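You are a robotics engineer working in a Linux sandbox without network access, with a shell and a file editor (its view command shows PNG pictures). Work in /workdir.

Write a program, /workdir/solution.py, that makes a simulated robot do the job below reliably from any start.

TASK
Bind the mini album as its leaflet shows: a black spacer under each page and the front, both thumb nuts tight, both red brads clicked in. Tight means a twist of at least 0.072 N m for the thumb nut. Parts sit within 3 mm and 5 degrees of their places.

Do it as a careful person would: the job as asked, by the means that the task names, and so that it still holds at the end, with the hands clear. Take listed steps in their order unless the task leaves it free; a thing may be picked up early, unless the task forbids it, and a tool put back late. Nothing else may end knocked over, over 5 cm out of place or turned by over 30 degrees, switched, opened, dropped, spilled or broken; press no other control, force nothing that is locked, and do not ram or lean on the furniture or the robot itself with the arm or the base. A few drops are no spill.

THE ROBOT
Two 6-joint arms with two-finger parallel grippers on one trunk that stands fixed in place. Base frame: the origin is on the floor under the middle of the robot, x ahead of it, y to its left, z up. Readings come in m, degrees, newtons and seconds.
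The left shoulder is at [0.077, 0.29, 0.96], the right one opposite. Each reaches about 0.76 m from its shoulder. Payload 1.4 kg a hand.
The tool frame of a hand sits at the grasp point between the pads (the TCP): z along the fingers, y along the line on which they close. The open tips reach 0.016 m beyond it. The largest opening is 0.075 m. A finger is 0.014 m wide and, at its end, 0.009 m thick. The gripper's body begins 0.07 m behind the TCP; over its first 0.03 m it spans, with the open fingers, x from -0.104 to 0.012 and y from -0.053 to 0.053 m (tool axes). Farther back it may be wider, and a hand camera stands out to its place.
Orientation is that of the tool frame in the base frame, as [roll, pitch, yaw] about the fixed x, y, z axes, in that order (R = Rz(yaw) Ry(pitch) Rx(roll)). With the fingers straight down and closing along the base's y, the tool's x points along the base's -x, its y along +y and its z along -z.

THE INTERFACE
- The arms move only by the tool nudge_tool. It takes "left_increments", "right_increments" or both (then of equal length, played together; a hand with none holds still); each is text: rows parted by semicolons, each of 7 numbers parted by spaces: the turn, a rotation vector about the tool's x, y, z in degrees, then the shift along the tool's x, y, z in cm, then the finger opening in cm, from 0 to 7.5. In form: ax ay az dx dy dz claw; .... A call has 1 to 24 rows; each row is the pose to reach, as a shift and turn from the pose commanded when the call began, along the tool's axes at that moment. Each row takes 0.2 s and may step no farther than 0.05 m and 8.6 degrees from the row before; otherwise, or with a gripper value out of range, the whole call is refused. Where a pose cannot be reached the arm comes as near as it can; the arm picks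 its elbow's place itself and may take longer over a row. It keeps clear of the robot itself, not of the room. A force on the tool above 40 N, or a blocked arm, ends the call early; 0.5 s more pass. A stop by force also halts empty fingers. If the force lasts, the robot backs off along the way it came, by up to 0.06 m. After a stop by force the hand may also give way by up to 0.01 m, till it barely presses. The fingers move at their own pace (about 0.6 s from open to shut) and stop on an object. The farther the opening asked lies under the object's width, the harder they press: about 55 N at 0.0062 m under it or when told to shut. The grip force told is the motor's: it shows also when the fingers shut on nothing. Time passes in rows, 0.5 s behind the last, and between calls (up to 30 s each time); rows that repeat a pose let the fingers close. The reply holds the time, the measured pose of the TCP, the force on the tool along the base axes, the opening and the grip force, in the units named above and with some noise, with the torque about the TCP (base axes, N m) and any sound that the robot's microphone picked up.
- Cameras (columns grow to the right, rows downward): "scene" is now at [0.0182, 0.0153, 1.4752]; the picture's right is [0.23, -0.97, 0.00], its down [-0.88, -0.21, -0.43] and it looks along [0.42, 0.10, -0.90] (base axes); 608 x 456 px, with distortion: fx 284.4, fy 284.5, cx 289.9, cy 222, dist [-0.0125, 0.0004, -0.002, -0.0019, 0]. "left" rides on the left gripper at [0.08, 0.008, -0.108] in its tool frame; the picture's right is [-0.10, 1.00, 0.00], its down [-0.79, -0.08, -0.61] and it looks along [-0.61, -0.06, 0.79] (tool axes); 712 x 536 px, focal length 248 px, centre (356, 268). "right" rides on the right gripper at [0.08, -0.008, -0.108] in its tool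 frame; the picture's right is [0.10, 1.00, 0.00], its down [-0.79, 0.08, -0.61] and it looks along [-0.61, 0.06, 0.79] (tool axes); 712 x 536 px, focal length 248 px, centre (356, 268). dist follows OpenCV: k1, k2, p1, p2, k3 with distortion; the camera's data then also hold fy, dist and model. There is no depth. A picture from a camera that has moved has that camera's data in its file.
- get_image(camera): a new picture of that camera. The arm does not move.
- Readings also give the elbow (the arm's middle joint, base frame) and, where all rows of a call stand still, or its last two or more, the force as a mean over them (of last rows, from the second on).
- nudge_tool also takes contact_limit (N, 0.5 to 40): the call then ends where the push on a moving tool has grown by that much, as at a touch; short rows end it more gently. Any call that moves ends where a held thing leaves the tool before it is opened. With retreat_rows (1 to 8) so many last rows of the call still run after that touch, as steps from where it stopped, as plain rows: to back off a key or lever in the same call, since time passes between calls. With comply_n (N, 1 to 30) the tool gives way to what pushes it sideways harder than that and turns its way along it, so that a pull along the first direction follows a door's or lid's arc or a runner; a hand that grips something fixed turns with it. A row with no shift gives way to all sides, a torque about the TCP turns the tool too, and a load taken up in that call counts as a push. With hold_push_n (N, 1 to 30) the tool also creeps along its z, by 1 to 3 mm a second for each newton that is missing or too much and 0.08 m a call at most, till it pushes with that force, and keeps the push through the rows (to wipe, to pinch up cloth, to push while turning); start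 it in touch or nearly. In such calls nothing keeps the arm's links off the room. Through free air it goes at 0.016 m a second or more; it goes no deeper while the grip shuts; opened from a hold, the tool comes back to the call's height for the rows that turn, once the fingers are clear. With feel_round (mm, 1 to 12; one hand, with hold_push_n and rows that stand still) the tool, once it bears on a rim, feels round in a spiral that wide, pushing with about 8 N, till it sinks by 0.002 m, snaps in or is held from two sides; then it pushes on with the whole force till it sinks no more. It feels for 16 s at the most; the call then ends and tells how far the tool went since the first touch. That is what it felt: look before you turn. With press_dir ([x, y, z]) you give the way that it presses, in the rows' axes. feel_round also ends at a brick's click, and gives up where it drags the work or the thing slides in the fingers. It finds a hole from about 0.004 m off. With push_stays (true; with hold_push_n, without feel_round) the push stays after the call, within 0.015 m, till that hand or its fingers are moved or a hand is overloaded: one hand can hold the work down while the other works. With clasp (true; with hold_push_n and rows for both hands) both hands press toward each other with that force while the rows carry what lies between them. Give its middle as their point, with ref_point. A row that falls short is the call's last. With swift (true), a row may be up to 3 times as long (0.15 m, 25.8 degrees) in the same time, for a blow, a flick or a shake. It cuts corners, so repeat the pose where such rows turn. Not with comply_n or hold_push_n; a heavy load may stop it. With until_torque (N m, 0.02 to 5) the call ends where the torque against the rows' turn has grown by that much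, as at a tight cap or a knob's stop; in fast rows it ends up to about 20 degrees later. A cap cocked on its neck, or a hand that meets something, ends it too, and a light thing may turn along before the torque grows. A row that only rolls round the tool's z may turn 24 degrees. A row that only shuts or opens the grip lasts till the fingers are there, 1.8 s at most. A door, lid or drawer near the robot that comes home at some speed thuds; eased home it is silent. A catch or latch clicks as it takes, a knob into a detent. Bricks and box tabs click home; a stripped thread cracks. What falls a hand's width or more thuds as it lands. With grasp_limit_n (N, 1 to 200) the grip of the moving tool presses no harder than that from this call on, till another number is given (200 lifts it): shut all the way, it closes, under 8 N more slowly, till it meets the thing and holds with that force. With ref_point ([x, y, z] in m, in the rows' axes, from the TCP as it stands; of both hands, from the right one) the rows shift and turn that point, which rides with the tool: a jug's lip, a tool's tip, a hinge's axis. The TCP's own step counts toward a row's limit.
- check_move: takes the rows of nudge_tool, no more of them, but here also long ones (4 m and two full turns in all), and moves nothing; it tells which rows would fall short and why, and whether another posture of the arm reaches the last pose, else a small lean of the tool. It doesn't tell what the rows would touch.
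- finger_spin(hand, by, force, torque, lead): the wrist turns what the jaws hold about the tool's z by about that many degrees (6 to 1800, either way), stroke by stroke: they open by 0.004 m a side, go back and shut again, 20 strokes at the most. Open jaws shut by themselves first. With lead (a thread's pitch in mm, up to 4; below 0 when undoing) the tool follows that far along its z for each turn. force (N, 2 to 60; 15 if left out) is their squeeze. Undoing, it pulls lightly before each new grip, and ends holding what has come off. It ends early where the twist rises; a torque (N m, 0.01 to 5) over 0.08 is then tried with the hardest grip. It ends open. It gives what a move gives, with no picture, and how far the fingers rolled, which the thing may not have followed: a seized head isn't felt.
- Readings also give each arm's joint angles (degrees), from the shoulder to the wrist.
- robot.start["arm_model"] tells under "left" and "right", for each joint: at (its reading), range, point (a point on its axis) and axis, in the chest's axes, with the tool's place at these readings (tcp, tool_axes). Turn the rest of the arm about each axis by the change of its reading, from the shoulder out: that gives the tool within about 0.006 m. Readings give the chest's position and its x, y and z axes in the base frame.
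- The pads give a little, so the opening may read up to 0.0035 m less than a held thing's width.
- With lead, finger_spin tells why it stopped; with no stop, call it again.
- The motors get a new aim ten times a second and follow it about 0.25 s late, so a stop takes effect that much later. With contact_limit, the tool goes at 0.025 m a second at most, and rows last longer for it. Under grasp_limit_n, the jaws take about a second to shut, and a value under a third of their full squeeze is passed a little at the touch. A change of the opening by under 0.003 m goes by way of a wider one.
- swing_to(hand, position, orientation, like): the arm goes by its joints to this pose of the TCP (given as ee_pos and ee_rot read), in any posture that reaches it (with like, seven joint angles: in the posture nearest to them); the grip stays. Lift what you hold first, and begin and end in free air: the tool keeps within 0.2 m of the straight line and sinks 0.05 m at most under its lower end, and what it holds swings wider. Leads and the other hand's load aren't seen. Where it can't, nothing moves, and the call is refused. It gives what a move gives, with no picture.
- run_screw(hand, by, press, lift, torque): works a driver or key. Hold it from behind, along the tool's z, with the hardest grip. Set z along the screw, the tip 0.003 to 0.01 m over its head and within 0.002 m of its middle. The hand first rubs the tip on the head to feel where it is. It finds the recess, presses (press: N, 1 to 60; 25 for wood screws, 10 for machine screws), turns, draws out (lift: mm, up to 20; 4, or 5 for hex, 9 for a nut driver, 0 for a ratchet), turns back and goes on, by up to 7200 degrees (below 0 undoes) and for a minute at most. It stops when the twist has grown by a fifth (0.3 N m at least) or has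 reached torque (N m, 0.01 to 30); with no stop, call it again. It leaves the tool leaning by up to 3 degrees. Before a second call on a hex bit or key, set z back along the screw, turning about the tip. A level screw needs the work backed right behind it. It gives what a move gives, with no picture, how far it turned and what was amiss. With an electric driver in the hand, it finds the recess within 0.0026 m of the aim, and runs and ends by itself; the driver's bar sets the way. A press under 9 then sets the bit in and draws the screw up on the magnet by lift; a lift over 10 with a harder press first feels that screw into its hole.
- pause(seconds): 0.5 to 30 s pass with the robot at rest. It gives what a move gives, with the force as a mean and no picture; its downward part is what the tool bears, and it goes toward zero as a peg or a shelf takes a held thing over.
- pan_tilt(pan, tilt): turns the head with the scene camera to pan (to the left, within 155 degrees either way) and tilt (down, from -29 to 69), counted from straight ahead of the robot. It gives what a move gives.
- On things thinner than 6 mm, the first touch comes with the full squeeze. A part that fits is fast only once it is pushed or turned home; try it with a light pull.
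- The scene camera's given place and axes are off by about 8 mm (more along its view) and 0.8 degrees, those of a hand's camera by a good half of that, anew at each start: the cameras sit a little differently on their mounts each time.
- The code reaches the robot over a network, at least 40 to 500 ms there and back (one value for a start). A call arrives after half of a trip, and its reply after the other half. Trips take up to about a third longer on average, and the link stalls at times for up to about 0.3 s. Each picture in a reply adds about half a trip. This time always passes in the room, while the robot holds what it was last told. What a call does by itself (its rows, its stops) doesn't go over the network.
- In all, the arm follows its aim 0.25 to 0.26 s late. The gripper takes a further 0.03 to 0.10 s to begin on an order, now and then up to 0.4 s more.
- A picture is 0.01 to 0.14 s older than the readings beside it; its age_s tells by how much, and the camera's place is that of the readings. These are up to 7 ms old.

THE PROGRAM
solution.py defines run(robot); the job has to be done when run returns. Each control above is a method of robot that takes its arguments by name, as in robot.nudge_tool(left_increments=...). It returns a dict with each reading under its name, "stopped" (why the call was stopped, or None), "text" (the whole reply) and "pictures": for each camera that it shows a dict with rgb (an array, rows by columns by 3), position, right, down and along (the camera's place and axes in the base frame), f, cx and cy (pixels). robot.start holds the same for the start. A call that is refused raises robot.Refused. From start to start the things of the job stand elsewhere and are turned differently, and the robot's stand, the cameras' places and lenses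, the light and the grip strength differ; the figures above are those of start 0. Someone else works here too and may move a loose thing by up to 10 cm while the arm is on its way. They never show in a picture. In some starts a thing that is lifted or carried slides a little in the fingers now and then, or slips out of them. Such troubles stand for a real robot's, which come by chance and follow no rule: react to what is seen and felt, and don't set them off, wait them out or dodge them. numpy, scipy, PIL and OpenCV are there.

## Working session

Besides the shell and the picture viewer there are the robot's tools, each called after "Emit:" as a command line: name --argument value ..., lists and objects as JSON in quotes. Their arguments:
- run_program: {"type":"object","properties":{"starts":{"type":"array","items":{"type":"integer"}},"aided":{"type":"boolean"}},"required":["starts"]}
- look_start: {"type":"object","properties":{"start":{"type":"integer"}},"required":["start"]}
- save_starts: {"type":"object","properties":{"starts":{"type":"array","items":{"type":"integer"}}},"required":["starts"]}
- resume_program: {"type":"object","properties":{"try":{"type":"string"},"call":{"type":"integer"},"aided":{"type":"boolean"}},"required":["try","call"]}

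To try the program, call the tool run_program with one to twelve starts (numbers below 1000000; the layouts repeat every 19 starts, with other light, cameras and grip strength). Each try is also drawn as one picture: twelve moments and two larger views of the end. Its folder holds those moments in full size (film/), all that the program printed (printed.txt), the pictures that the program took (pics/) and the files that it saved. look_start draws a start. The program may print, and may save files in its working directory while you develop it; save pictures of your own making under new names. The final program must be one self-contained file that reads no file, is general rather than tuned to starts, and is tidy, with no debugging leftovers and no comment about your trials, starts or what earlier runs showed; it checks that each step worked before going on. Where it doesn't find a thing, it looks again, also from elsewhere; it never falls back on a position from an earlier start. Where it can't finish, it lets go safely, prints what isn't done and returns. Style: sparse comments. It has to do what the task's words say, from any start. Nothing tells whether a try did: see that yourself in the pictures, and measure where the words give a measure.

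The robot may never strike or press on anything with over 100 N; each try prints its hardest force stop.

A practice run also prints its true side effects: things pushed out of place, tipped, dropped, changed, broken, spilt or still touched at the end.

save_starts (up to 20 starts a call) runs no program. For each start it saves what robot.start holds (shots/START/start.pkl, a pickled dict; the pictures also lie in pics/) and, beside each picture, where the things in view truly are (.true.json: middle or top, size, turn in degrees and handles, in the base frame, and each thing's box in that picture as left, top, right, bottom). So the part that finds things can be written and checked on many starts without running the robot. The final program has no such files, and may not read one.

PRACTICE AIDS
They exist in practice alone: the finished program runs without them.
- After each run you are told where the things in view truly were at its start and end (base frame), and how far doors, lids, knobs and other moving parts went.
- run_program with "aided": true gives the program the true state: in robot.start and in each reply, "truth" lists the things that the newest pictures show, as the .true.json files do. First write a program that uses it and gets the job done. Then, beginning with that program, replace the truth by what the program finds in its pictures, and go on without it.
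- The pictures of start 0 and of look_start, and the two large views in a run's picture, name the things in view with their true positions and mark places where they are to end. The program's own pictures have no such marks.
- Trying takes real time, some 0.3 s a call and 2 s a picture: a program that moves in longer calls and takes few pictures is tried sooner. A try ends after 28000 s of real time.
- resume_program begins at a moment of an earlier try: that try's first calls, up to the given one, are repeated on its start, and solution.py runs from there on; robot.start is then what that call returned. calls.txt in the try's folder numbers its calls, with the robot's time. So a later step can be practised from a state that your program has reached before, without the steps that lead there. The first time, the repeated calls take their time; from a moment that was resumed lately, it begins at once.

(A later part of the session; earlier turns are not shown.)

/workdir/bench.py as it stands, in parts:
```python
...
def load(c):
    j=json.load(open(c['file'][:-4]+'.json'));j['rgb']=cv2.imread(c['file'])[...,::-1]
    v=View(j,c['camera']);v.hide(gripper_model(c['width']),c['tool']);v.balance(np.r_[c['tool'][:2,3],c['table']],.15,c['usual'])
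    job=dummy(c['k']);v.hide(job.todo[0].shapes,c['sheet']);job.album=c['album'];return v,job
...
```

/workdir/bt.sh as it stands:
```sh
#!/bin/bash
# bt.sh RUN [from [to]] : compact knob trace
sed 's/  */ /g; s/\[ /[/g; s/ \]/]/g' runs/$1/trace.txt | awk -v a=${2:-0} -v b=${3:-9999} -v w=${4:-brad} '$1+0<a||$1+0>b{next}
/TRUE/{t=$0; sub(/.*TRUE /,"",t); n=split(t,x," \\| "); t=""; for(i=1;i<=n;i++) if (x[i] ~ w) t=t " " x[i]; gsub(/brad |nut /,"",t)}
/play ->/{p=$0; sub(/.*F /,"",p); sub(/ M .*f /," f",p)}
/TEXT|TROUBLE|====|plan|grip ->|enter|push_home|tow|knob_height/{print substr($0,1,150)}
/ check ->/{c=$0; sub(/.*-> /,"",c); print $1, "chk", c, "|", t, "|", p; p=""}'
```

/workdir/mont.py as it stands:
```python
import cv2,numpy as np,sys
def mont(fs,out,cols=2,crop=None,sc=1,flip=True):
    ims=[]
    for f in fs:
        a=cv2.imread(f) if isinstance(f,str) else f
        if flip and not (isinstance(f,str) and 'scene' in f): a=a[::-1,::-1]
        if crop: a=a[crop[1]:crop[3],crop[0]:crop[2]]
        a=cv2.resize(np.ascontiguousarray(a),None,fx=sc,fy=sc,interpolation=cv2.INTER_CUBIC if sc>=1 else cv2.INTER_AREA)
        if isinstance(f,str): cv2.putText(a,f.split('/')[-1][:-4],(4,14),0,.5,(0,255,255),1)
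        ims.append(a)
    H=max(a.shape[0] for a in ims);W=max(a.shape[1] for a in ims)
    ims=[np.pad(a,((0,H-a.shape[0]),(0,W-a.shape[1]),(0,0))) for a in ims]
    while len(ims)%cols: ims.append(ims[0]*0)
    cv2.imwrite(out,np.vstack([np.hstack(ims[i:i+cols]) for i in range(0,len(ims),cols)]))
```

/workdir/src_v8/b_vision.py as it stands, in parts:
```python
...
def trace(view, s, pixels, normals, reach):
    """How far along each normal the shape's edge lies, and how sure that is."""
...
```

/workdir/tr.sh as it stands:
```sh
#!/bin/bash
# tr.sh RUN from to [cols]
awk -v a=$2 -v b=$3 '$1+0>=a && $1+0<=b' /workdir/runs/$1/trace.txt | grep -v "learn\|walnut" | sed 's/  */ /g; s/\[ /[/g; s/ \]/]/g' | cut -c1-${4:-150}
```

```bash
cd /workdir && ./tr.sh 018_start35 829 1003 170 | grep "====\|plan\|grip ->\|TRUE\|sight_knob\|TEXT" | sed 's/| back.*//; s/back [^|]*|//; s/front [^|]*|//' | cut -c1-120 | head -70
```

```text
 829 TRUE front [-1.4 -1.4 29.] y-45 t1 
 829 screw_on ==== nut call 427
 829 plan -> nut cost 20 right grip [-4. -2. 20.] tilt 30
 834 TRUE front [-1.4 -1.4 29.] y-45 t1
 834 sight_knob -> True [588.5 -13.6 747.6] yaw 0.0 lean 0.0 sd [1.97 1.24 1.81]
 835 TRUE front [-1.4 -1.4 29.] y-45 t1
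 835 sight_knob -> True [587.5 -14.4 748.1] yaw 0.0 lean 0.0 sd [1.39 0.88 1.11]
 837 TRUE front [-1.4 -1.4 29.] y-45 t1
 837 sight_knob -> True [588.8 -13.6 746.6] yaw 0.0 lean 0.0 sd [1.19 0.76 0.83]
 846 TRUE front [-1.4 -1.4 29.] y-45 t1
 846 sight_knob -> True [589.5 -12.8 745.] yaw 0.0 lean 0.0 sd [1.08 0.69 0.7]
 852 grip -> w 0.4 f 0.1
 853 grip -> w 36.1 f 0.1
 853 screw_on ==== nut call 446
 853 plan -> nut cost 20 right grip [-4. -2. 20.] tilt 30
 856 TRUE front [-1.4 -1.4 29.] y-45 t1
 856 sight_knob -> True [588.9 -15.1 747.5] yaw 0.0 lean 0.0 sd [1.91 1.17 1.84]
 859 TRUE front [-1.4 -1.4 29.] y-45 t1
 859 sight_knob -> True [589.4 -14.7 746.7] yaw 0.0 lean 0.0 sd [1.36 0.86 1.12]
 860 TRUE front [-1.4 -1.4 29.] y-45 t1
 860 sight_knob -> True [590.5 -14.4 745.8] yaw 0.0 lean 0.0 sd [1.16 0.75 0.83]
 871 TRUE front [-1.4 -1.4 29.] y-45 t1
 871 sight_knob -> True [591. -14.5 744.2] yaw 0.0 lean 0.0 sd [1.06 0.68 0.69]
 878 grip -> w 0.0 f 42.9
 880 grip -> w 35.6 f 0.1
 880 screw_on ==== nut call 467
 880 plan -> nut cost 21 right grip [-4. -2. 20.] tilt 30
 881 TRUE front [-1.4 -1.4 29.] y-45 t1
 881 sight_knob -> True [589.3 -15.4 745.3] yaw 0.0 lean 0.0 sd [1.92 1.23 1.83]
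 883 TRUE front [-1.4 -1.4 29.] y-45 t1
 883 sight_knob -> True [588.5 -15.3 747.1] yaw 0.0 lean 0.0 sd [1.36 0.87 1.08]
 886 TRUE front [-1.4 -1.4 29.] y-45 t1
 886 sight_knob -> True [588.5 -15.1 747.8] yaw 0.0 lean 0.0 sd [1.17 0.75 0.83]
 895 TRUE front [-1.4 -1.4 29.] y-45 t1
 895 sight_knob -> True [589. -14. 745.8] yaw 0.0 lean 0.0 sd [1.07 0.69 0.7]
 904 grip -> w 0.2 f 42.8
 905 grip -> w 36.0 f 0.1
 905 screw_on ==== nut call 489
 905 plan -> nut cost 20 right grip [-4. -2. 20.] tilt 30
 908 TRUE front [-1.4 -1.4 29.] y-45 t1
 908 sight_knob -> True [589.8 -14.7 747.4] yaw 0.0 lean 0.0 sd [1.96 1.21 1.88]
 912 TRUE front [-1.4 -1.4 29.] y-45 t1
 912 sight_knob -> True [590. -14.2 746.7] yaw 0.0 lean 0.0 sd [1.35 0.87 1.08]
 916 TRUE front [-1.4 -1.4 29.] y-45 t1
 916 sight_knob -> True [590.4 -13.7 746.9] yaw 0.0 lean 0.0 sd [1.16 0.75 0.82]
 924 TRUE front [-1.4 -1.4 29.] y-45 t1
 924 sight_knob -> True [590.7 -13.5 745.1] yaw 0.0 lean 0.0 sd [1.06 0.68 0.7]
 932 grip -> w 0.0 f 43.1
 933 grip -> w 36.1 f 0.2
 933 screw_on ==== nut call 512
 933 plan -> nut cost 21 right grip [-4. -2. 20.] tilt 30
 935 TRUE front [-1.4 -1.4 29.] y-45 t1
 935 sight_knob -> True [590.4 -15.9 747.9] yaw 0.0 lean 0.0 sd [1.94 1.18 1.8]
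 937 TRUE front [-1.4 -1.4 29.] y-45 t1
 937 sight_knob -> True [590.2 -14.7 746.7] yaw 0.0 lean 0.0 sd [1.35 0.88 1.07]
 939 TRUE front [-1.4 -1.4 29.] y-45 t1
 939 sight_knob -> True [589.7 -14.6 746.9] yaw 0.0 lean 0.0 sd [1.16 0.74 0.82]
 943 TRUE front [-1.4 -1.4 29.] y-45 t1
 943 sight_knob -> True [590.3 -14.1 745.1] yaw 0.0 lean 0.0 sd [1.06 0.68 0.7]
 950 grip -> w 0.1 f 40.1
 952 grip -> w 36.0 f 0.1
 952 screw_on ==== nut call 527
 952 plan -> nut cost 20 right grip [-4. -2. 20.] tilt 30
 953 TRUE front [-1.4 -1.4 29.] y-45 t1
 953 sight_knob -> True [589.7 -15.5 747.5] yaw 0.0 lean 0.0 sd [1.9 1.17 1.85]
 956 TRUE front [-1.4 -1.4 29.] y-45 t1
 956 sight_knob -> True [590.2 -14.7 746.3] yaw 0.0 lean 0.0 sd [1.34 0.86 1.09]
 958 TRUE front [-1.4 -1.4 29.] y-45 t1
 958 sight_knob -> True [590.7 -14. 745.6] yaw 0.0 lean 0.0 sd [1.15 0.74 0.81]
 962 TRUE front [-1.4 -1.4 29.] y-45 t1
```

```bash
cd /workdir && ./tr.sh 018_start35 829 853 170 | grep -v "TRUE" | cut -c1-140; ./tr.sh 018_start35 958 990 170 | grep -v "TRUE" | cut -c1-140 | head -30; ls runs/018_start35 | grep -v "^o[0-9]" ; python3 - <<'E'
import json,glob
f=sorted(glob.glob('/workdir/runs/018_start35/pics/*true.json'))[:1]
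print(f)
E
```

```text
 829 go -> [480. -141. 905.] x1 off [-0.35 -1.32 -0.1] [-0.28 -0.13 -0.23] F [6.7, 3.3, 1.5] w 74.8
 829 o137 brass 1.0 18 [0.18 0.54 -0.39 -0. 0.01 -0.02] (4 fits)
 829 find -> [586.7 -16.7 745.] yaw 0.0 lean 0.0
 829 screw_on ==== nut call 427
 829 plan -> nut cost 20 right grip [-4. -2. 20.] tilt 30
 832 go -> [582. -19. 840.] x1 off [-0.36 -0.58 -0.12] [-0.01 0.1 -0.05] F [-12.1, -6.2, -1.1] w 35.3
 834 go -> [582. -19. 810.] x1 off [-1.46 1.51 -1.44] [-0.09 0.27 0.15] F [-11.6, -5.6, 0.0] w 35.3
 834 lock [3.11 3.11 0.] 0.74
 834 lock [0.65 0.5 1.05] 0.79
 834 o138 brass 0.97 36 [0.59 0.08 -11.26 -0.01 -0. 0.] (3 fits)
 834 sight_knob -> True [588.5 -13.6 747.6] yaw 0.0 lean 0.0 sd [1.97 1.24 1.81]
 835 go -> [584. -16. 785.] x1 off [0.24 0.29 0.39] [0.13 -0.18 0.12] F [-10.9, -7.0, 1.2] w 35.3
 835 lock [-0.55 -0.44 -1.13] 0.78
 835 o139 brass 0.92 40 [-0.26 0.98 5.12 -0.01 -0. 0.] (3 fits)
 835 sight_knob -> True [587.5 -14.4 748.1] yaw 0.0 lean 0.0 sd [1.39 0.88 1.11]
 837 go -> [583. -17. 775.] x1 off [-0.13 -0.22 -1.43] [-0.11 -0.08 0.06] F [-8.8, -5.0, 1.4] w 35.3
 837 lock [-0.24 -0.2 -0.59] 0.78
 837 o140 brass 0.95 38 [0.08 -0.16 5.65 0. 0. 0.] (3 fits)
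 837 sight_knob -> True [588.8 -13.6 746.6] yaw 0.0 lean 0.0 sd [1.19 0.76 0.83]
 846 go -> [584. -16. 766.] x7 off [0.46 0.88 0.79] [0.26 -0.24 0.08] F [-7.2, -3.4, 4.3] w 35.3
 846 lock [-0.45 -0.37 -1.2] 0.81
 846 o141 brass 0.95 39 [0.57 -0.15 4.54 0. 0. 0.] (3 fits)
 846 sight_knob -> True [589.5 -12.8 745.] yaw 0.0 lean 0.0 sd [1.08 0.69 0.7]
 847 go -> [585. -15. 765.] x1 off [-0.1 0.25 2.01] [0.1 0.23 -0.17] F [-3.8, -1.4, 6.2] w 35.3
 852 grip -> w 0.4 f 0.1
 853 grip -> w 36.1 f 0.1
 853 screw_on ==== nut call 446
 853 plan -> nut cost 20 right grip [-4. -2. 20.] tilt 30
 958 go -> [586. -17. 773.] x1 off [-0.11 -0.91 -0.95] [-0.03 -0.05 -0.25] F [2.0, 1.1, -0.9] w 36.0
 958 lock [-0.12 0.75 0.55] 0.81
 958 o160 brass 0.95 39 [-0.19 -0.99 2.41 -0. -0. -0.] (3 fits)
 958 sight_knob -> True [590.7 -14. 745.6] yaw 0.0 lean 0.0 sd [1.15 0.74 0.81]
 961 go -> [586. -16. 765.] x2 off [3.25 1.28 4.04] [0.5 -0.89 -0.1] F [6.5, 2.4, 0.5] w 36.0
 962 lock [0.61 -0.36 0.63] 0.84
 962 o161 brass 0.92 40 [0.99 -0.17 1.84 -0.01 -0. -0.] (3 fits)
 962 sight_knob -> True [591. -13.5 745.7] yaw 0.0 lean 0.0 sd [1.04 0.68 0.7]
 965 go -> [587. -16. 766.] x3 off [2.18 1.33 2.76] [0.15 -0.4 0.05] F [-7.1, -3.8, 3.5] w 36.0
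 968 grip -> w 16.6 f 50.7
 970 go -> [588. -14. 779.] x2 off [-2.32 -1.45 -5.22] [-0.39 0.59 0.05] F [11.8, 6.1, -1.5] w 16.6
 972 go -> [585. -16. 840.] x1 off [-0.56 -0.27 -1.96] [-0.1 0.18 -0.13] F [-1.2, -1.4, -1.1] w 16.6
 975 go -> [366. -28. 840.] x1 off [-0.47 -0.95 1.55] [0.1 0.35 -0.05] F [4.7, 4.1, -0.1] w 16.6
 976 go -> [366. -28. 824.] x1 off [-1.47 0.24 -2.14] [0.01 -0.05 0.11] F [-0.5, 0.2, 0.4] w 16.6
 976 lock [0. 0. 0.] 0.87
 976 o162 brass 0.84 25 [-0.01 0.01 -0.6 -0.03 0.01 -0.] 
 976 check -> [23.97 -26.68 11.85] rz 825.9
 978 go -> [366. -28. 815.] x1 off [0.12 -0.1 -0.45] [-0.09 0.06 0.16] F [-0.6, -0.6, 0.7] w 16.6
 978 lock [0. 0. -0.5] 0.86
 978 o163 brass 0.84 25 [-0.01 0.01 -0.1 0. -0. 0.] 
 978 check -> [24.24 -28.41 3.12] rz 816.6
 981 play -> None off [0.18 -1.99 -0.34] [-0.61 0.13 0.08] F [-0.4, 0.4, 4.5] M [-0.1, 0.07, 0.0] w 16.6 f 1.0 
 983 grip -> w 26.7 f 0.0
 985 go -> [365. -29. 836.] x2 off [1.26 0.95 0.4] [0.12 -0.41 -0.03] F [0.1, -0.9, -2.0] w 26.7
 985 screw_on ==== nut call 553
 985 plan -> nut cost 17 right grip [0. -0. 19.] tilt 0
 986 go -> [367. -28. 840.] x1 off [0.48 0. 0.4] [0.17 -0.19 -0.48] F [1.0, -0.5, -1.2] w 35.7
calls.txt
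film
film.png
log.pkl
pics
printed.txt
solution.py
trace.txt
[]
```

```bash
cd /workdir && ./tr.sh 018_start35 829 966 170 | grep "brass\|====" | cut -c1-90; python3 - <<'E'
import json,glob
f=sorted(glob.glob('/workdir/shots/16/**/*scene*true.json',recursive=True))[0]
d=json.load(open(f)); d=d['things'] if isinstance(d,dict) else d
for t in d:
    if 'nut' in t['name'] or 'brad' in t['name']: print(t['name'],t['centre'])
E
cat ov.py | head -20; python3 ov.py 018_start35 138,140,141,145,161,162 400 250 700 500 2 3
```

```text
 829 o137 brass 1.0 18 [0.18 0.54 -0.39 -0. 0.01 -0.02] (4 fits)
 829 screw_on ==== nut call 427
 834 o138 brass 0.97 36 [0.59 0.08 -11.26 -0.01 -0. 0.] (3 fits)
 835 o139 brass 0.92 40 [-0.26 0.98 5.12 -0.01 -0. 0.] (3 fits)
 837 o140 brass 0.95 38 [0.08 -0.16 5.65 0. 0. 0.] (3 fits)
 846 o141 brass 0.95 39 [0.57 -0.15 4.54 0. 0. 0.] (3 fits)
 853 screw_on ==== nut call 446
 856 o142 brass 0.95 38 [-0.05 0.65 -5.94 -0.01 -0. -0.] (3 fits)
 859 o143 brass 0.95 40 [-0.59 0.57 6.36 -0.01 -0. 0.] (3 fits)
 860 o144 brass 0.97 38 [-0.4 -0.4 3.8 -0. -0. -0.] (3 fits)
 871 o145 brass 1.0 40 [0.32 0.21 1.69 0. -0. -0.] (3 fits)
 880 screw_on ==== nut call 467
 881 o146 brass 0.97 38 [0.16 -0.05 4.04 -0.01 -0. 0.] (3 fits)
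 883 o147 brass 0.92 38 [-0.05 -0.04 3.5 0. -0. -0.] (3 fits)
 886 o148 brass 0.97 38 [-0.48 -0.79 -4.18 -0. -0. -0.] (3 fits)
 895 o149 brass 0.97 38 [-0.17 0.06 -2.94 0. 0. 0.] (3 fits)
 905 screw_on ==== nut call 489
 908 o150 brass 0.97 37 [-0.07 0.43 -11.07 -0.01 -0. 0.] (3 fits)
 912 o151 brass 0.95 38 [0.54 -0.71 3.25 -0. -0. -0.] (3 fits)
 916 o152 brass 0.97 39 [-0.48 -0.59 2.44 -0. -0. -0.] (3 fits)
 924 o153 brass 1.0 39 [0.26 -0.15 2.18 -0. 0. 0.] (3 fits)
 933 screw_on ==== nut call 512
 935 o154 brass 0.97 38 [-0.32 0.34 -6.07 -0.01 -0. -0.] (3 fits)
 937 o155 brass 1.0 39 [0.76 0.13 -3.04 -0.01 -0. -0.] (3 fits)
 939 o156 brass 0.95 39 [0.15 -0.44 -5.35 -0. -0. -0.] (3 fits)
 943 o157 brass 0.95 39 [0.21 0.17 4.08 -0. 0. 0.] (3 fits)
 952 screw_on ==== nut call 527
 953 o158 brass 0.95 38 [0.05 0.08 -5.1 -0.01 -0. -0.] (3 fits)
 956 o159 brass 0.97 39 [-0.17 0.54 5.23 -0.01 -0. -0.] (3 fits)
 958 o160 brass 0.95 39 [-0.19 -0.99 2.41 -0. -0. -0.] (3 fits)
 962 o161 brass 0.92 40 [0.99 -0.17 1.84 -0.01 -0. -0.] (3 fits)
thumb nut [0.504, -0.064, 0.752]
berry brad [0.642, -0.012, 0.757]
thumb nut [0.584, -0.074, 0.752]
berry brad [0.667, -0.055, 0.757]
# ov.py RUN n,n,n [x0 y0 x1 y1] [scale] [cols]
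import sys,cv2,numpy as np
from mont import mont
a=sys.argv
d=a[1];ns=[int(x) for x in a[2].split(',')]
crop=tuple(int(x) for x in a[3:7]) if len(a)>6 else None
sc=float(a[7]) if len(a)>7 else .5;cols=int(a[8]) if len(a)>8 else 3
mont([f'runs/{d}/o{n:03d}.jpg' for n in ns],'v/a.png',cols,crop,sc,False)
print(cv2.imread('v/a.png').shape,cv2.imread(f'runs/{d}/o{ns[0]:03d}.jpg').shape)
(1000, 1800, 3) (842, 1024, 3)
```

View /workdir/v/a.png

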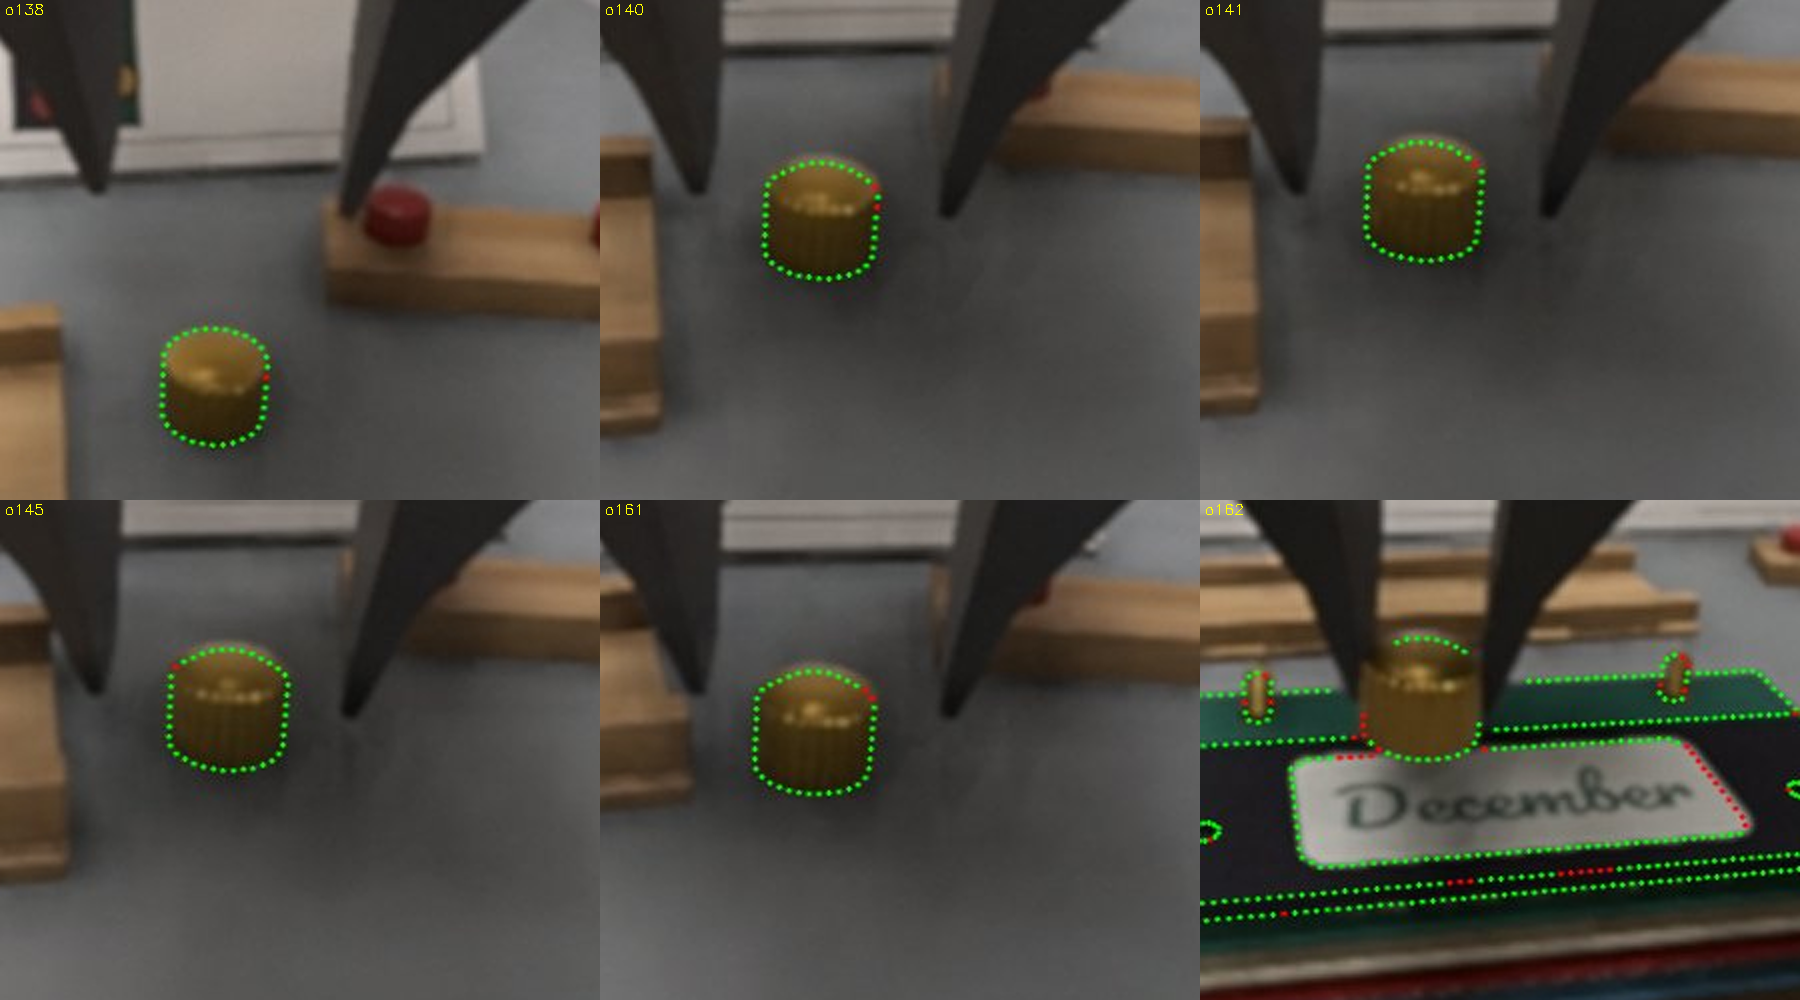

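```bash
cd /workdir && cat > an80.py <<'E'
import re,glob,sys,numpy as np
def arr(s): return np.array([float(x) for x in re.findall(r'-?\d+\.?\d*(?:e-?\d+)?',s)])
for run in sys.argv[1:]:
  for f in sorted(glob.glob('runs/%s_start*/trace.txt'%run)):
    out=[];kind=None;cur=None
    for l in open(f):
        if '====' in l: kind=l.split()[3]; cur=None
        if kind not in('nut','brad'): continue
        if 'plan ->' in l and 'cost' in l: cur=dict(t=l.split('tilt')[1].strip(),a=l.split('cost')[1].split()[1][0].upper(),z=[],F=0,d=[])
        if cur is None: continue
        if 'sight_knob -> True' in l: cur['z'].append(arr(l.split('True')[1])[2])
        if ' go ->' in l: cur['F']=arr(l.split(' F ')[1])[2]
        if 'grip -> w' in l and cur['z']:
            w=arr(l.split('w ')[1])[0]
            if w<25:
                if abs(float(cur['t']))>1: out.append('%s%s%s w%.1f z%.0f F%.0f'%(kind[0],cur['a'],cur['t'],w,cur['z'][-1],cur['F']))
                else: out.append('(%.1f)'%w)
                cur=None
    print(f[5:16],' | '.join(out))
E
python3 an80.py 018 017 016 | cut -c1-260
```

```text
018_start31 nR35 w16.8 z740 F1 | (16.1) | nR25 w16.6 z740 F-2 | (16.8) | bR35 w13.7 z751 F1 | bR40 w12.5 z750 F2
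018_start32 
018_start33 nR30 w16.8 z724 F1 | (16.6) | nR15 w16.4 z726 F-1 | (16.3) | bR50 w13.5 z735 F0 | bR52 w13.5 z734 F2
018_start34 nR30 w16.7 z751 F-2 | (16.4) | nR30 w16.7 z750 F0 | (16.6) | bR40 w13.4 z761 F1 | bR47 w13.0 z760 F1
018_start35 nR30 w0.4 z745 F6 | nR30 w0.0 z744 F8 | nR30 w0.2 z746 F8 | nR30 w0.0 z745 F8 | nR30 w0.1 z745 F7 | nR30 w16.6 z746 F4 | (16.7) | nR15 w16.6 z745 F0 | (16.6) | bR40 w13.2 z756 F3 | bR44 w13.0 z756 F2 | bR44 w14.4 z763 F1
018_start36 
018_start37 nR35 w16.3 z709 F-1 | (16.2) | nR30 w16.7 z709 F-0 | (16.4) | bR52 w13.3 z721 F-2 | bR52 w12.6 z721 F-2
018_start38 nL35 w16.4 z742 F0 | (16.6) | nR44 w16.3 z740 F1 | (16.8) | bR40 w13.2 z752 F2 | bR44 w13.3 z751 F1
018_start39 nL44 w16.2 z746 F2 | (16.9) | nR25 w16.7 z747 F1 | (16.8) | bR35 w13.3 z755 F1 | bR44 w13.4 z754 F2
018_start40 nR35 w16.5 z753 F-1 | (16.4) | nR35 w16.6 z750 F-1 | (16.5) | bR40 w13.2 z760 F-0 | bR44 w12.1 z761 F-0
018_start41 nR40 w16.6 z755 F-1 | (16.3) | nR30 w16.5 z756 F-3 | (16.4) | bR44 w13.7 z767 F1 | bR47 w13.0 z766 F-0
018_start42 nR44 w16.6 z744 F1 | (16.6) | nR30 w16.7 z746 F-1 | (16.5) | bR40 w13.6 z758 F-0 | bR44 w13.2 z756 F1
017_start19 nR44 w16.4 z739 F1 | (16.7) | nR30 w16.0 z740 F-1 | (16.2) | nR15 w16.2 z742 F1 | (16.4) | bR40 w13.1 z746 F2 | bR44 w12.6 z747 F1 | (13.0) | (13.3)
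017_start20 nL44 w16.0 z718 F-0 | (16.6) | nR25 w16.6 z721 F-2 | (16.6) | bR40 w13.3 z729 F2 | bR44 w13.1 z728 F1 | (13.0) | (13.3) | (13.6)
017_start21 nR30 w16.4 z746 F0 | nR30 w16.3 z746 F-0 | (16.5) | nR35 w16.8 z742 F1 | nR35 w16.4 z742 F0 | (16.1) | bR40 w13.4 z754 F1 | bR44 w12.1 z754 F2
017_start22 nR40 w16.6 z737 F1 | (16.8) | (16.2) | nR30 w16.6 z737 F1 | (16.2) | bR44 w12.9 z746 F0 | bR47 w13.0 z747 F-2
017_start23 
017_start24 nR30 w16.7 z758 F0 | (16.6) | (16.4) | nR15 w16.5 z760 F-1 | (16.3) | (16.3) | (16.1) | (16.4)
017_start25 nL40 w16.4 z747 F-1 | (16.2) | nR30 w16.4 z746 F-1 | (16.5)
017_start26 nR25 w16.6 z724 F0 | (16.2) | nR15 w16.6 z724 F-1 | (16.8) | bR44 w13.9 z732 F2 | bR52 w13.0 z734 F1
017_start27 nR35 w16.5 z751 F0 | nR35 w16.7 z750 F1 | (16.5) | nR30 w16.2 z752 F0 | (16.8) | bR40 w13.4 z760 F1 | bR47 w13.0 z760 F-0
017_start28 nL35 w16.7 z744 F-0 | (16.8) | (16.7) | nR30 w16.4 z744 F1 | nR30 w16.6 z744 F0 | (16.6) | bR40 w13.3 z752 F-0 | (11.7) | (11.8) | (13.5) | (13.0) | (13.3) | (13.3) | (13.9) | (13.8) | (14.0)
017_start29 nR35 w16.8 z753 F0 | (16.0) | nR30 w16.5 z752 F-1 | (16.6)
017_start30 nL35 w16.4 z725 F0 | (16.1) | nR35 w16.5 z724 F1 | (16.3) | bR52 w13.1 z730 F1 | bR52 w13.0 z730 F1 | bR52 w13.3 z730 F3
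016_start0/ nR44 w0.0 z762 F1
016_start1/ nR25 w16.4 z746 F-0 | nR25 w16.5 z746 F0 | (16.4) | (16.2) | nR15 w16.2 z748 F1
016_start10 nR35 w16.8 z744 F-1 | (16.3)
016_start2/ nR30 w16.4 z752 F0 | (16.1)
016_start4/ nR47 w16.8 z744 F1 | (16.3)
016_start5/ nR40 w16.3 z740 F1 | (16.5) | (16.6)
016_start8/ nR35 w16.6 z746 F0 | nR35 w16.8 z747 F0 | (16.5) | (16.4)
016_start9/ nR30 w16.4 z770 F1 | nR30 w16.3 z770 F-1 | (16.8)
```

```bash
cd /workdir && ./bt.sh 018_start35 1448 1710 brad | cut -c1-150 | head -44; for s in 31 33 34 37 38 39 40 41 42; do echo "$s: $(awk '/enter (nut|brad)/{k=$3;n=0;on=1} on&&/ feel /{n++} /enter ->/{printf "%s%d ",substr(k,1,1),n;on=0}' runs/018_start$s/trace.txt)"; done
```

```text
 1448 click_in ==== brad call 782
 1448 plan -> brad cost 27 right grip [-8. -3. 18.] tilt 44
 1468 grip -> w 13.0 f 45.8
 1470 enter brad
1475 chk [-6.4 -0.71 12.37] rz 826.4 |  [-48.1 -14.1 33.] y-119 t0 [41.7 -16.3 46.] y-152 t3 | 
1480 chk [-4.32 -1.8 4.42] rz 817.6 |  [-48.1 -14.1 33.] y-119 t0 [43.1 -17.7 38.] y-153 t3 | [-2.2, 0.1, 3.2] f2.6 
1486 chk [0.42 -1.71 4.55] rz 818.0 |  [-48.1 -14.1 33.] y-119 t0 [48.8 -17.7 38.] y-152 t3 | [-1.1, -2.6, 1.3] f2.4 
1492 chk [-1.29 -1.48 4.42] rz 817.9 |  [-48.1 -14.1 33.] y-119 t0 [46. -17.7 38.] y-153 t3 | [-0.1, -1.6, 2.9] f2.4 
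1498 chk [1.65 1.48 2.69] rz 816.5 |  [-48.1 -14.1 33.] y-119 t0 [49.5 -14.1 36.] y-153 t3 | [-1.2, -0.8, 1.4] f2.4 
1505 chk [1.16 1.28 3.55] rz 817.6 |  [-48.1 -14.1 33.] y-119 t0 [48.8 -14.8 37.] y-153 t4 | [2.6, 1.5, 0.8] f2.4 
1511 chk [0.94 -1.35 4.4] rz 818.4 |  [-48.1 -14.1 33.] y-119 t0 [48.1 -17. 38.] y-153 t3 | [-0.5, 0.5, 2.1] f2.4 
1518 chk [1.39 1.59 2.32] rz 816.4 |  [-48.1 -14.1 33.] y-119 t0 [48.8 -14.8 36.] y-153 t3 | [1.3, 1.5, -1.4] f2.4 
1524 chk [0.55 0.88 4.12] rz 818.1 |  [-48.1 -14.1 33.] y-119 t0 [48.1 -15.6 38.] y-153 t4 | [1.0, 0.7, 1.2] f2.4 
1531 chk [-0.7 -3.37 4.21] rz 817.8 |  [-48.1 -14.1 33.] y-119 t0 [46.7 -19.8 38.] y-153 t3 | [-1.7, -1.2, 4.8] f2.4 
1537 chk [-0.97 -1.24 4.48] rz 818.4 |  [-48.1 -14.1 33.] y-119 t0 [47.4 -17.7 38.] y-152 t3 | [-1.5, -1.5, 1.3] f2.4 
1544 chk [-0.83 0.41 4.21] rz 818.1 |  [-48.1 -14.1 33.] y-119 t0 [47.4 -16.3 38.] y-153 t3 | [-2.6, -2.1, 3.5] f2.4 
1550 chk [-1.14 -1.03 4.14] rz 818.0 |  [-48.1 -14.1 33.] y-119 t0 [46.7 -17. 38.] y-153 t3 | [-1.6, -0.2, 1.8] f2.4 
1556 chk [-0.25 0.44 4.39] rz 818.5 |  [-48.1 -14.1 33.] y-119 t0 [47.4 -16.3 38.] y-153 t3 | [2.2, 2.5, 0.8] f2.4 
1563 chk [2.14 1.81 4.05] rz 818.1 |  [-48.1 -14.1 33.] y-119 t0 [50.2 -14.8 38.] y-153 t3 | [-1.9, -0.3, 2.8] f2.4 
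1569 chk [-1.2 -2.61 4.29] rz 818.3 |  [-48.1 -14.1 33.] y-119 t0 [46. -19.1 38.] y-153 t3 | [1.1, 0.6, 0.5] f2.4 
 1569 enter TROUBLE the brad does not find its way in
 1569 click_in TROUBLE the brad does not find its way in
 1583 grip -> w 23.4 f 0.1
 1586 click_in ==== brad call 845
 1586 plan -> brad cost 27 right grip [-8. -3. 18.] tilt 44
 1602 grip -> w 14.4 f 49.3
 1603 grip -> w 32.5 f 0.0
 1606 grip -> w 15.1 f 49.7
 1607 enter brad
1613 chk [-6.23 -1.38 9.81] rz 826.2 |  [-48.1 -14.1 33.] y-119 t0 [42.4 -14.1 45.] y-160 t91 | 
1617 chk [-6. -4.29 2.05] rz 817.9 |  [-48.1 -14.1 33.] y-119 t0 [43.8 -17. 38.] y-160 t90 | [0.2, 0.6, 1.8] f2.6 
1623 chk [-1.11 -0.58 0.77] rz 818.2 |  [-48.1 -14.1 33.] y-119 t0 [48.1 -14.1 38.] y-159 t91 | [-0.4, -1.7, 2.0] f2.4 
1630 chk [-2.13 -2.35 1.08] rz 818.3 |  [-48.1 -14.1 33.] y-119 t0 [46.7 -15.6 38.] y-160 t87 | [-0.6, -1.2, 2.9] f2.4 
1636 chk [1.07 -0.64 0.97] rz 818.2 |  [-48.1 -14.1 33.] y-119 t0 [50.2 -13.4 37.] y-160 t87 | [-3.0, -0.6, 2.9] f2.4 
1642 chk [0.36 -0.51 1.08] rz 818.6 |  [-48.1 -14.1 33.] y-119 t0 [49.5 -14.1 38.] y-160 t87 | [2.9, 1.6, 1.4] f2.4 
1649 chk [1. 0.34 0.88] rz 818.4 |  [-48.1 -14.1 33.] y-119 t0 [49.5 -12.7 37.] y-160 t87 | [0.5, 2.7, 1.0] f2.4 
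1655 chk [0.67 2.81 0.91] rz 818.4 |  [-48.1 -14.1 33.] y-119 t0 [49.5 -9.9 38.] y-160 t87 | [0.1, 0.0, 1.1] f2.4 
1662 chk [0.05 -2.6 1.08] rz 818.6 |  [-48.1 -14.1 33.] y-119 t0 [49.5 -15.6 38.] y-160 t87 | [0.4, -0.2, 2.5] f2.4 
1668 chk [0.21 -0.42 0.86] rz 818.1 |  [-48.1 -14.1 33.] y-119 t0 [49.5 -14.1 38.] y-160 t87 | [0.5, 0.6, 5.1] f2.4 
1674 chk [-1.62 -0.49 1.11] rz 818.4 |  [-48.1 -14.1 33.] y-119 t0 [47.4 -13.4 38.] y-160 t87 | [-0.9, -1.7, 1.6] f2.4 
1680 chk [0.2 0.13 0.84] rz 818.0 |  [-48.1 -14.1 33.] y-119 t0 [49.5 -12.7 37.] y-160 t87 | [-1.3, -1.7, 3.1] f2.4 
1687 chk [-0.47 -1.35 1.23] rz 818.6 |  [-48.1 -14.1 33.] y-119 t0 [48.1 -14.1 38.] y-160 t87 | [-0.3, 0.5, -0.3] f2.4 
1693 chk [-1.44 0.59 1.18] rz 818.6 |  [-48.1 -14.1 33.] y-119 t0 [48.1 -12.7 38.] y-160 t87 | [-0.4, -0.8, 2.9] f2.4 
1699 chk [3.03 3.6 0.9] rz 818.3 |  [-48.1 -14.1 33.] y-119 t0 [52.3 -9.9 38.] y-161 t86 | [-1.2, -0.8, 2.9] f2.4 
31: n1 n1 b2 b1 
33: n1 n1 b4 b3 
34: n1 n2 b3 b3 
37: n3 n1 b1 b1 
38: n1 n1 b3 b3 
39: n1 n2 b3 b1 
40: n1 n1 b2 b1 
41: n1 n1 b4 b3 
42: n1 n1 b3 b1 
```

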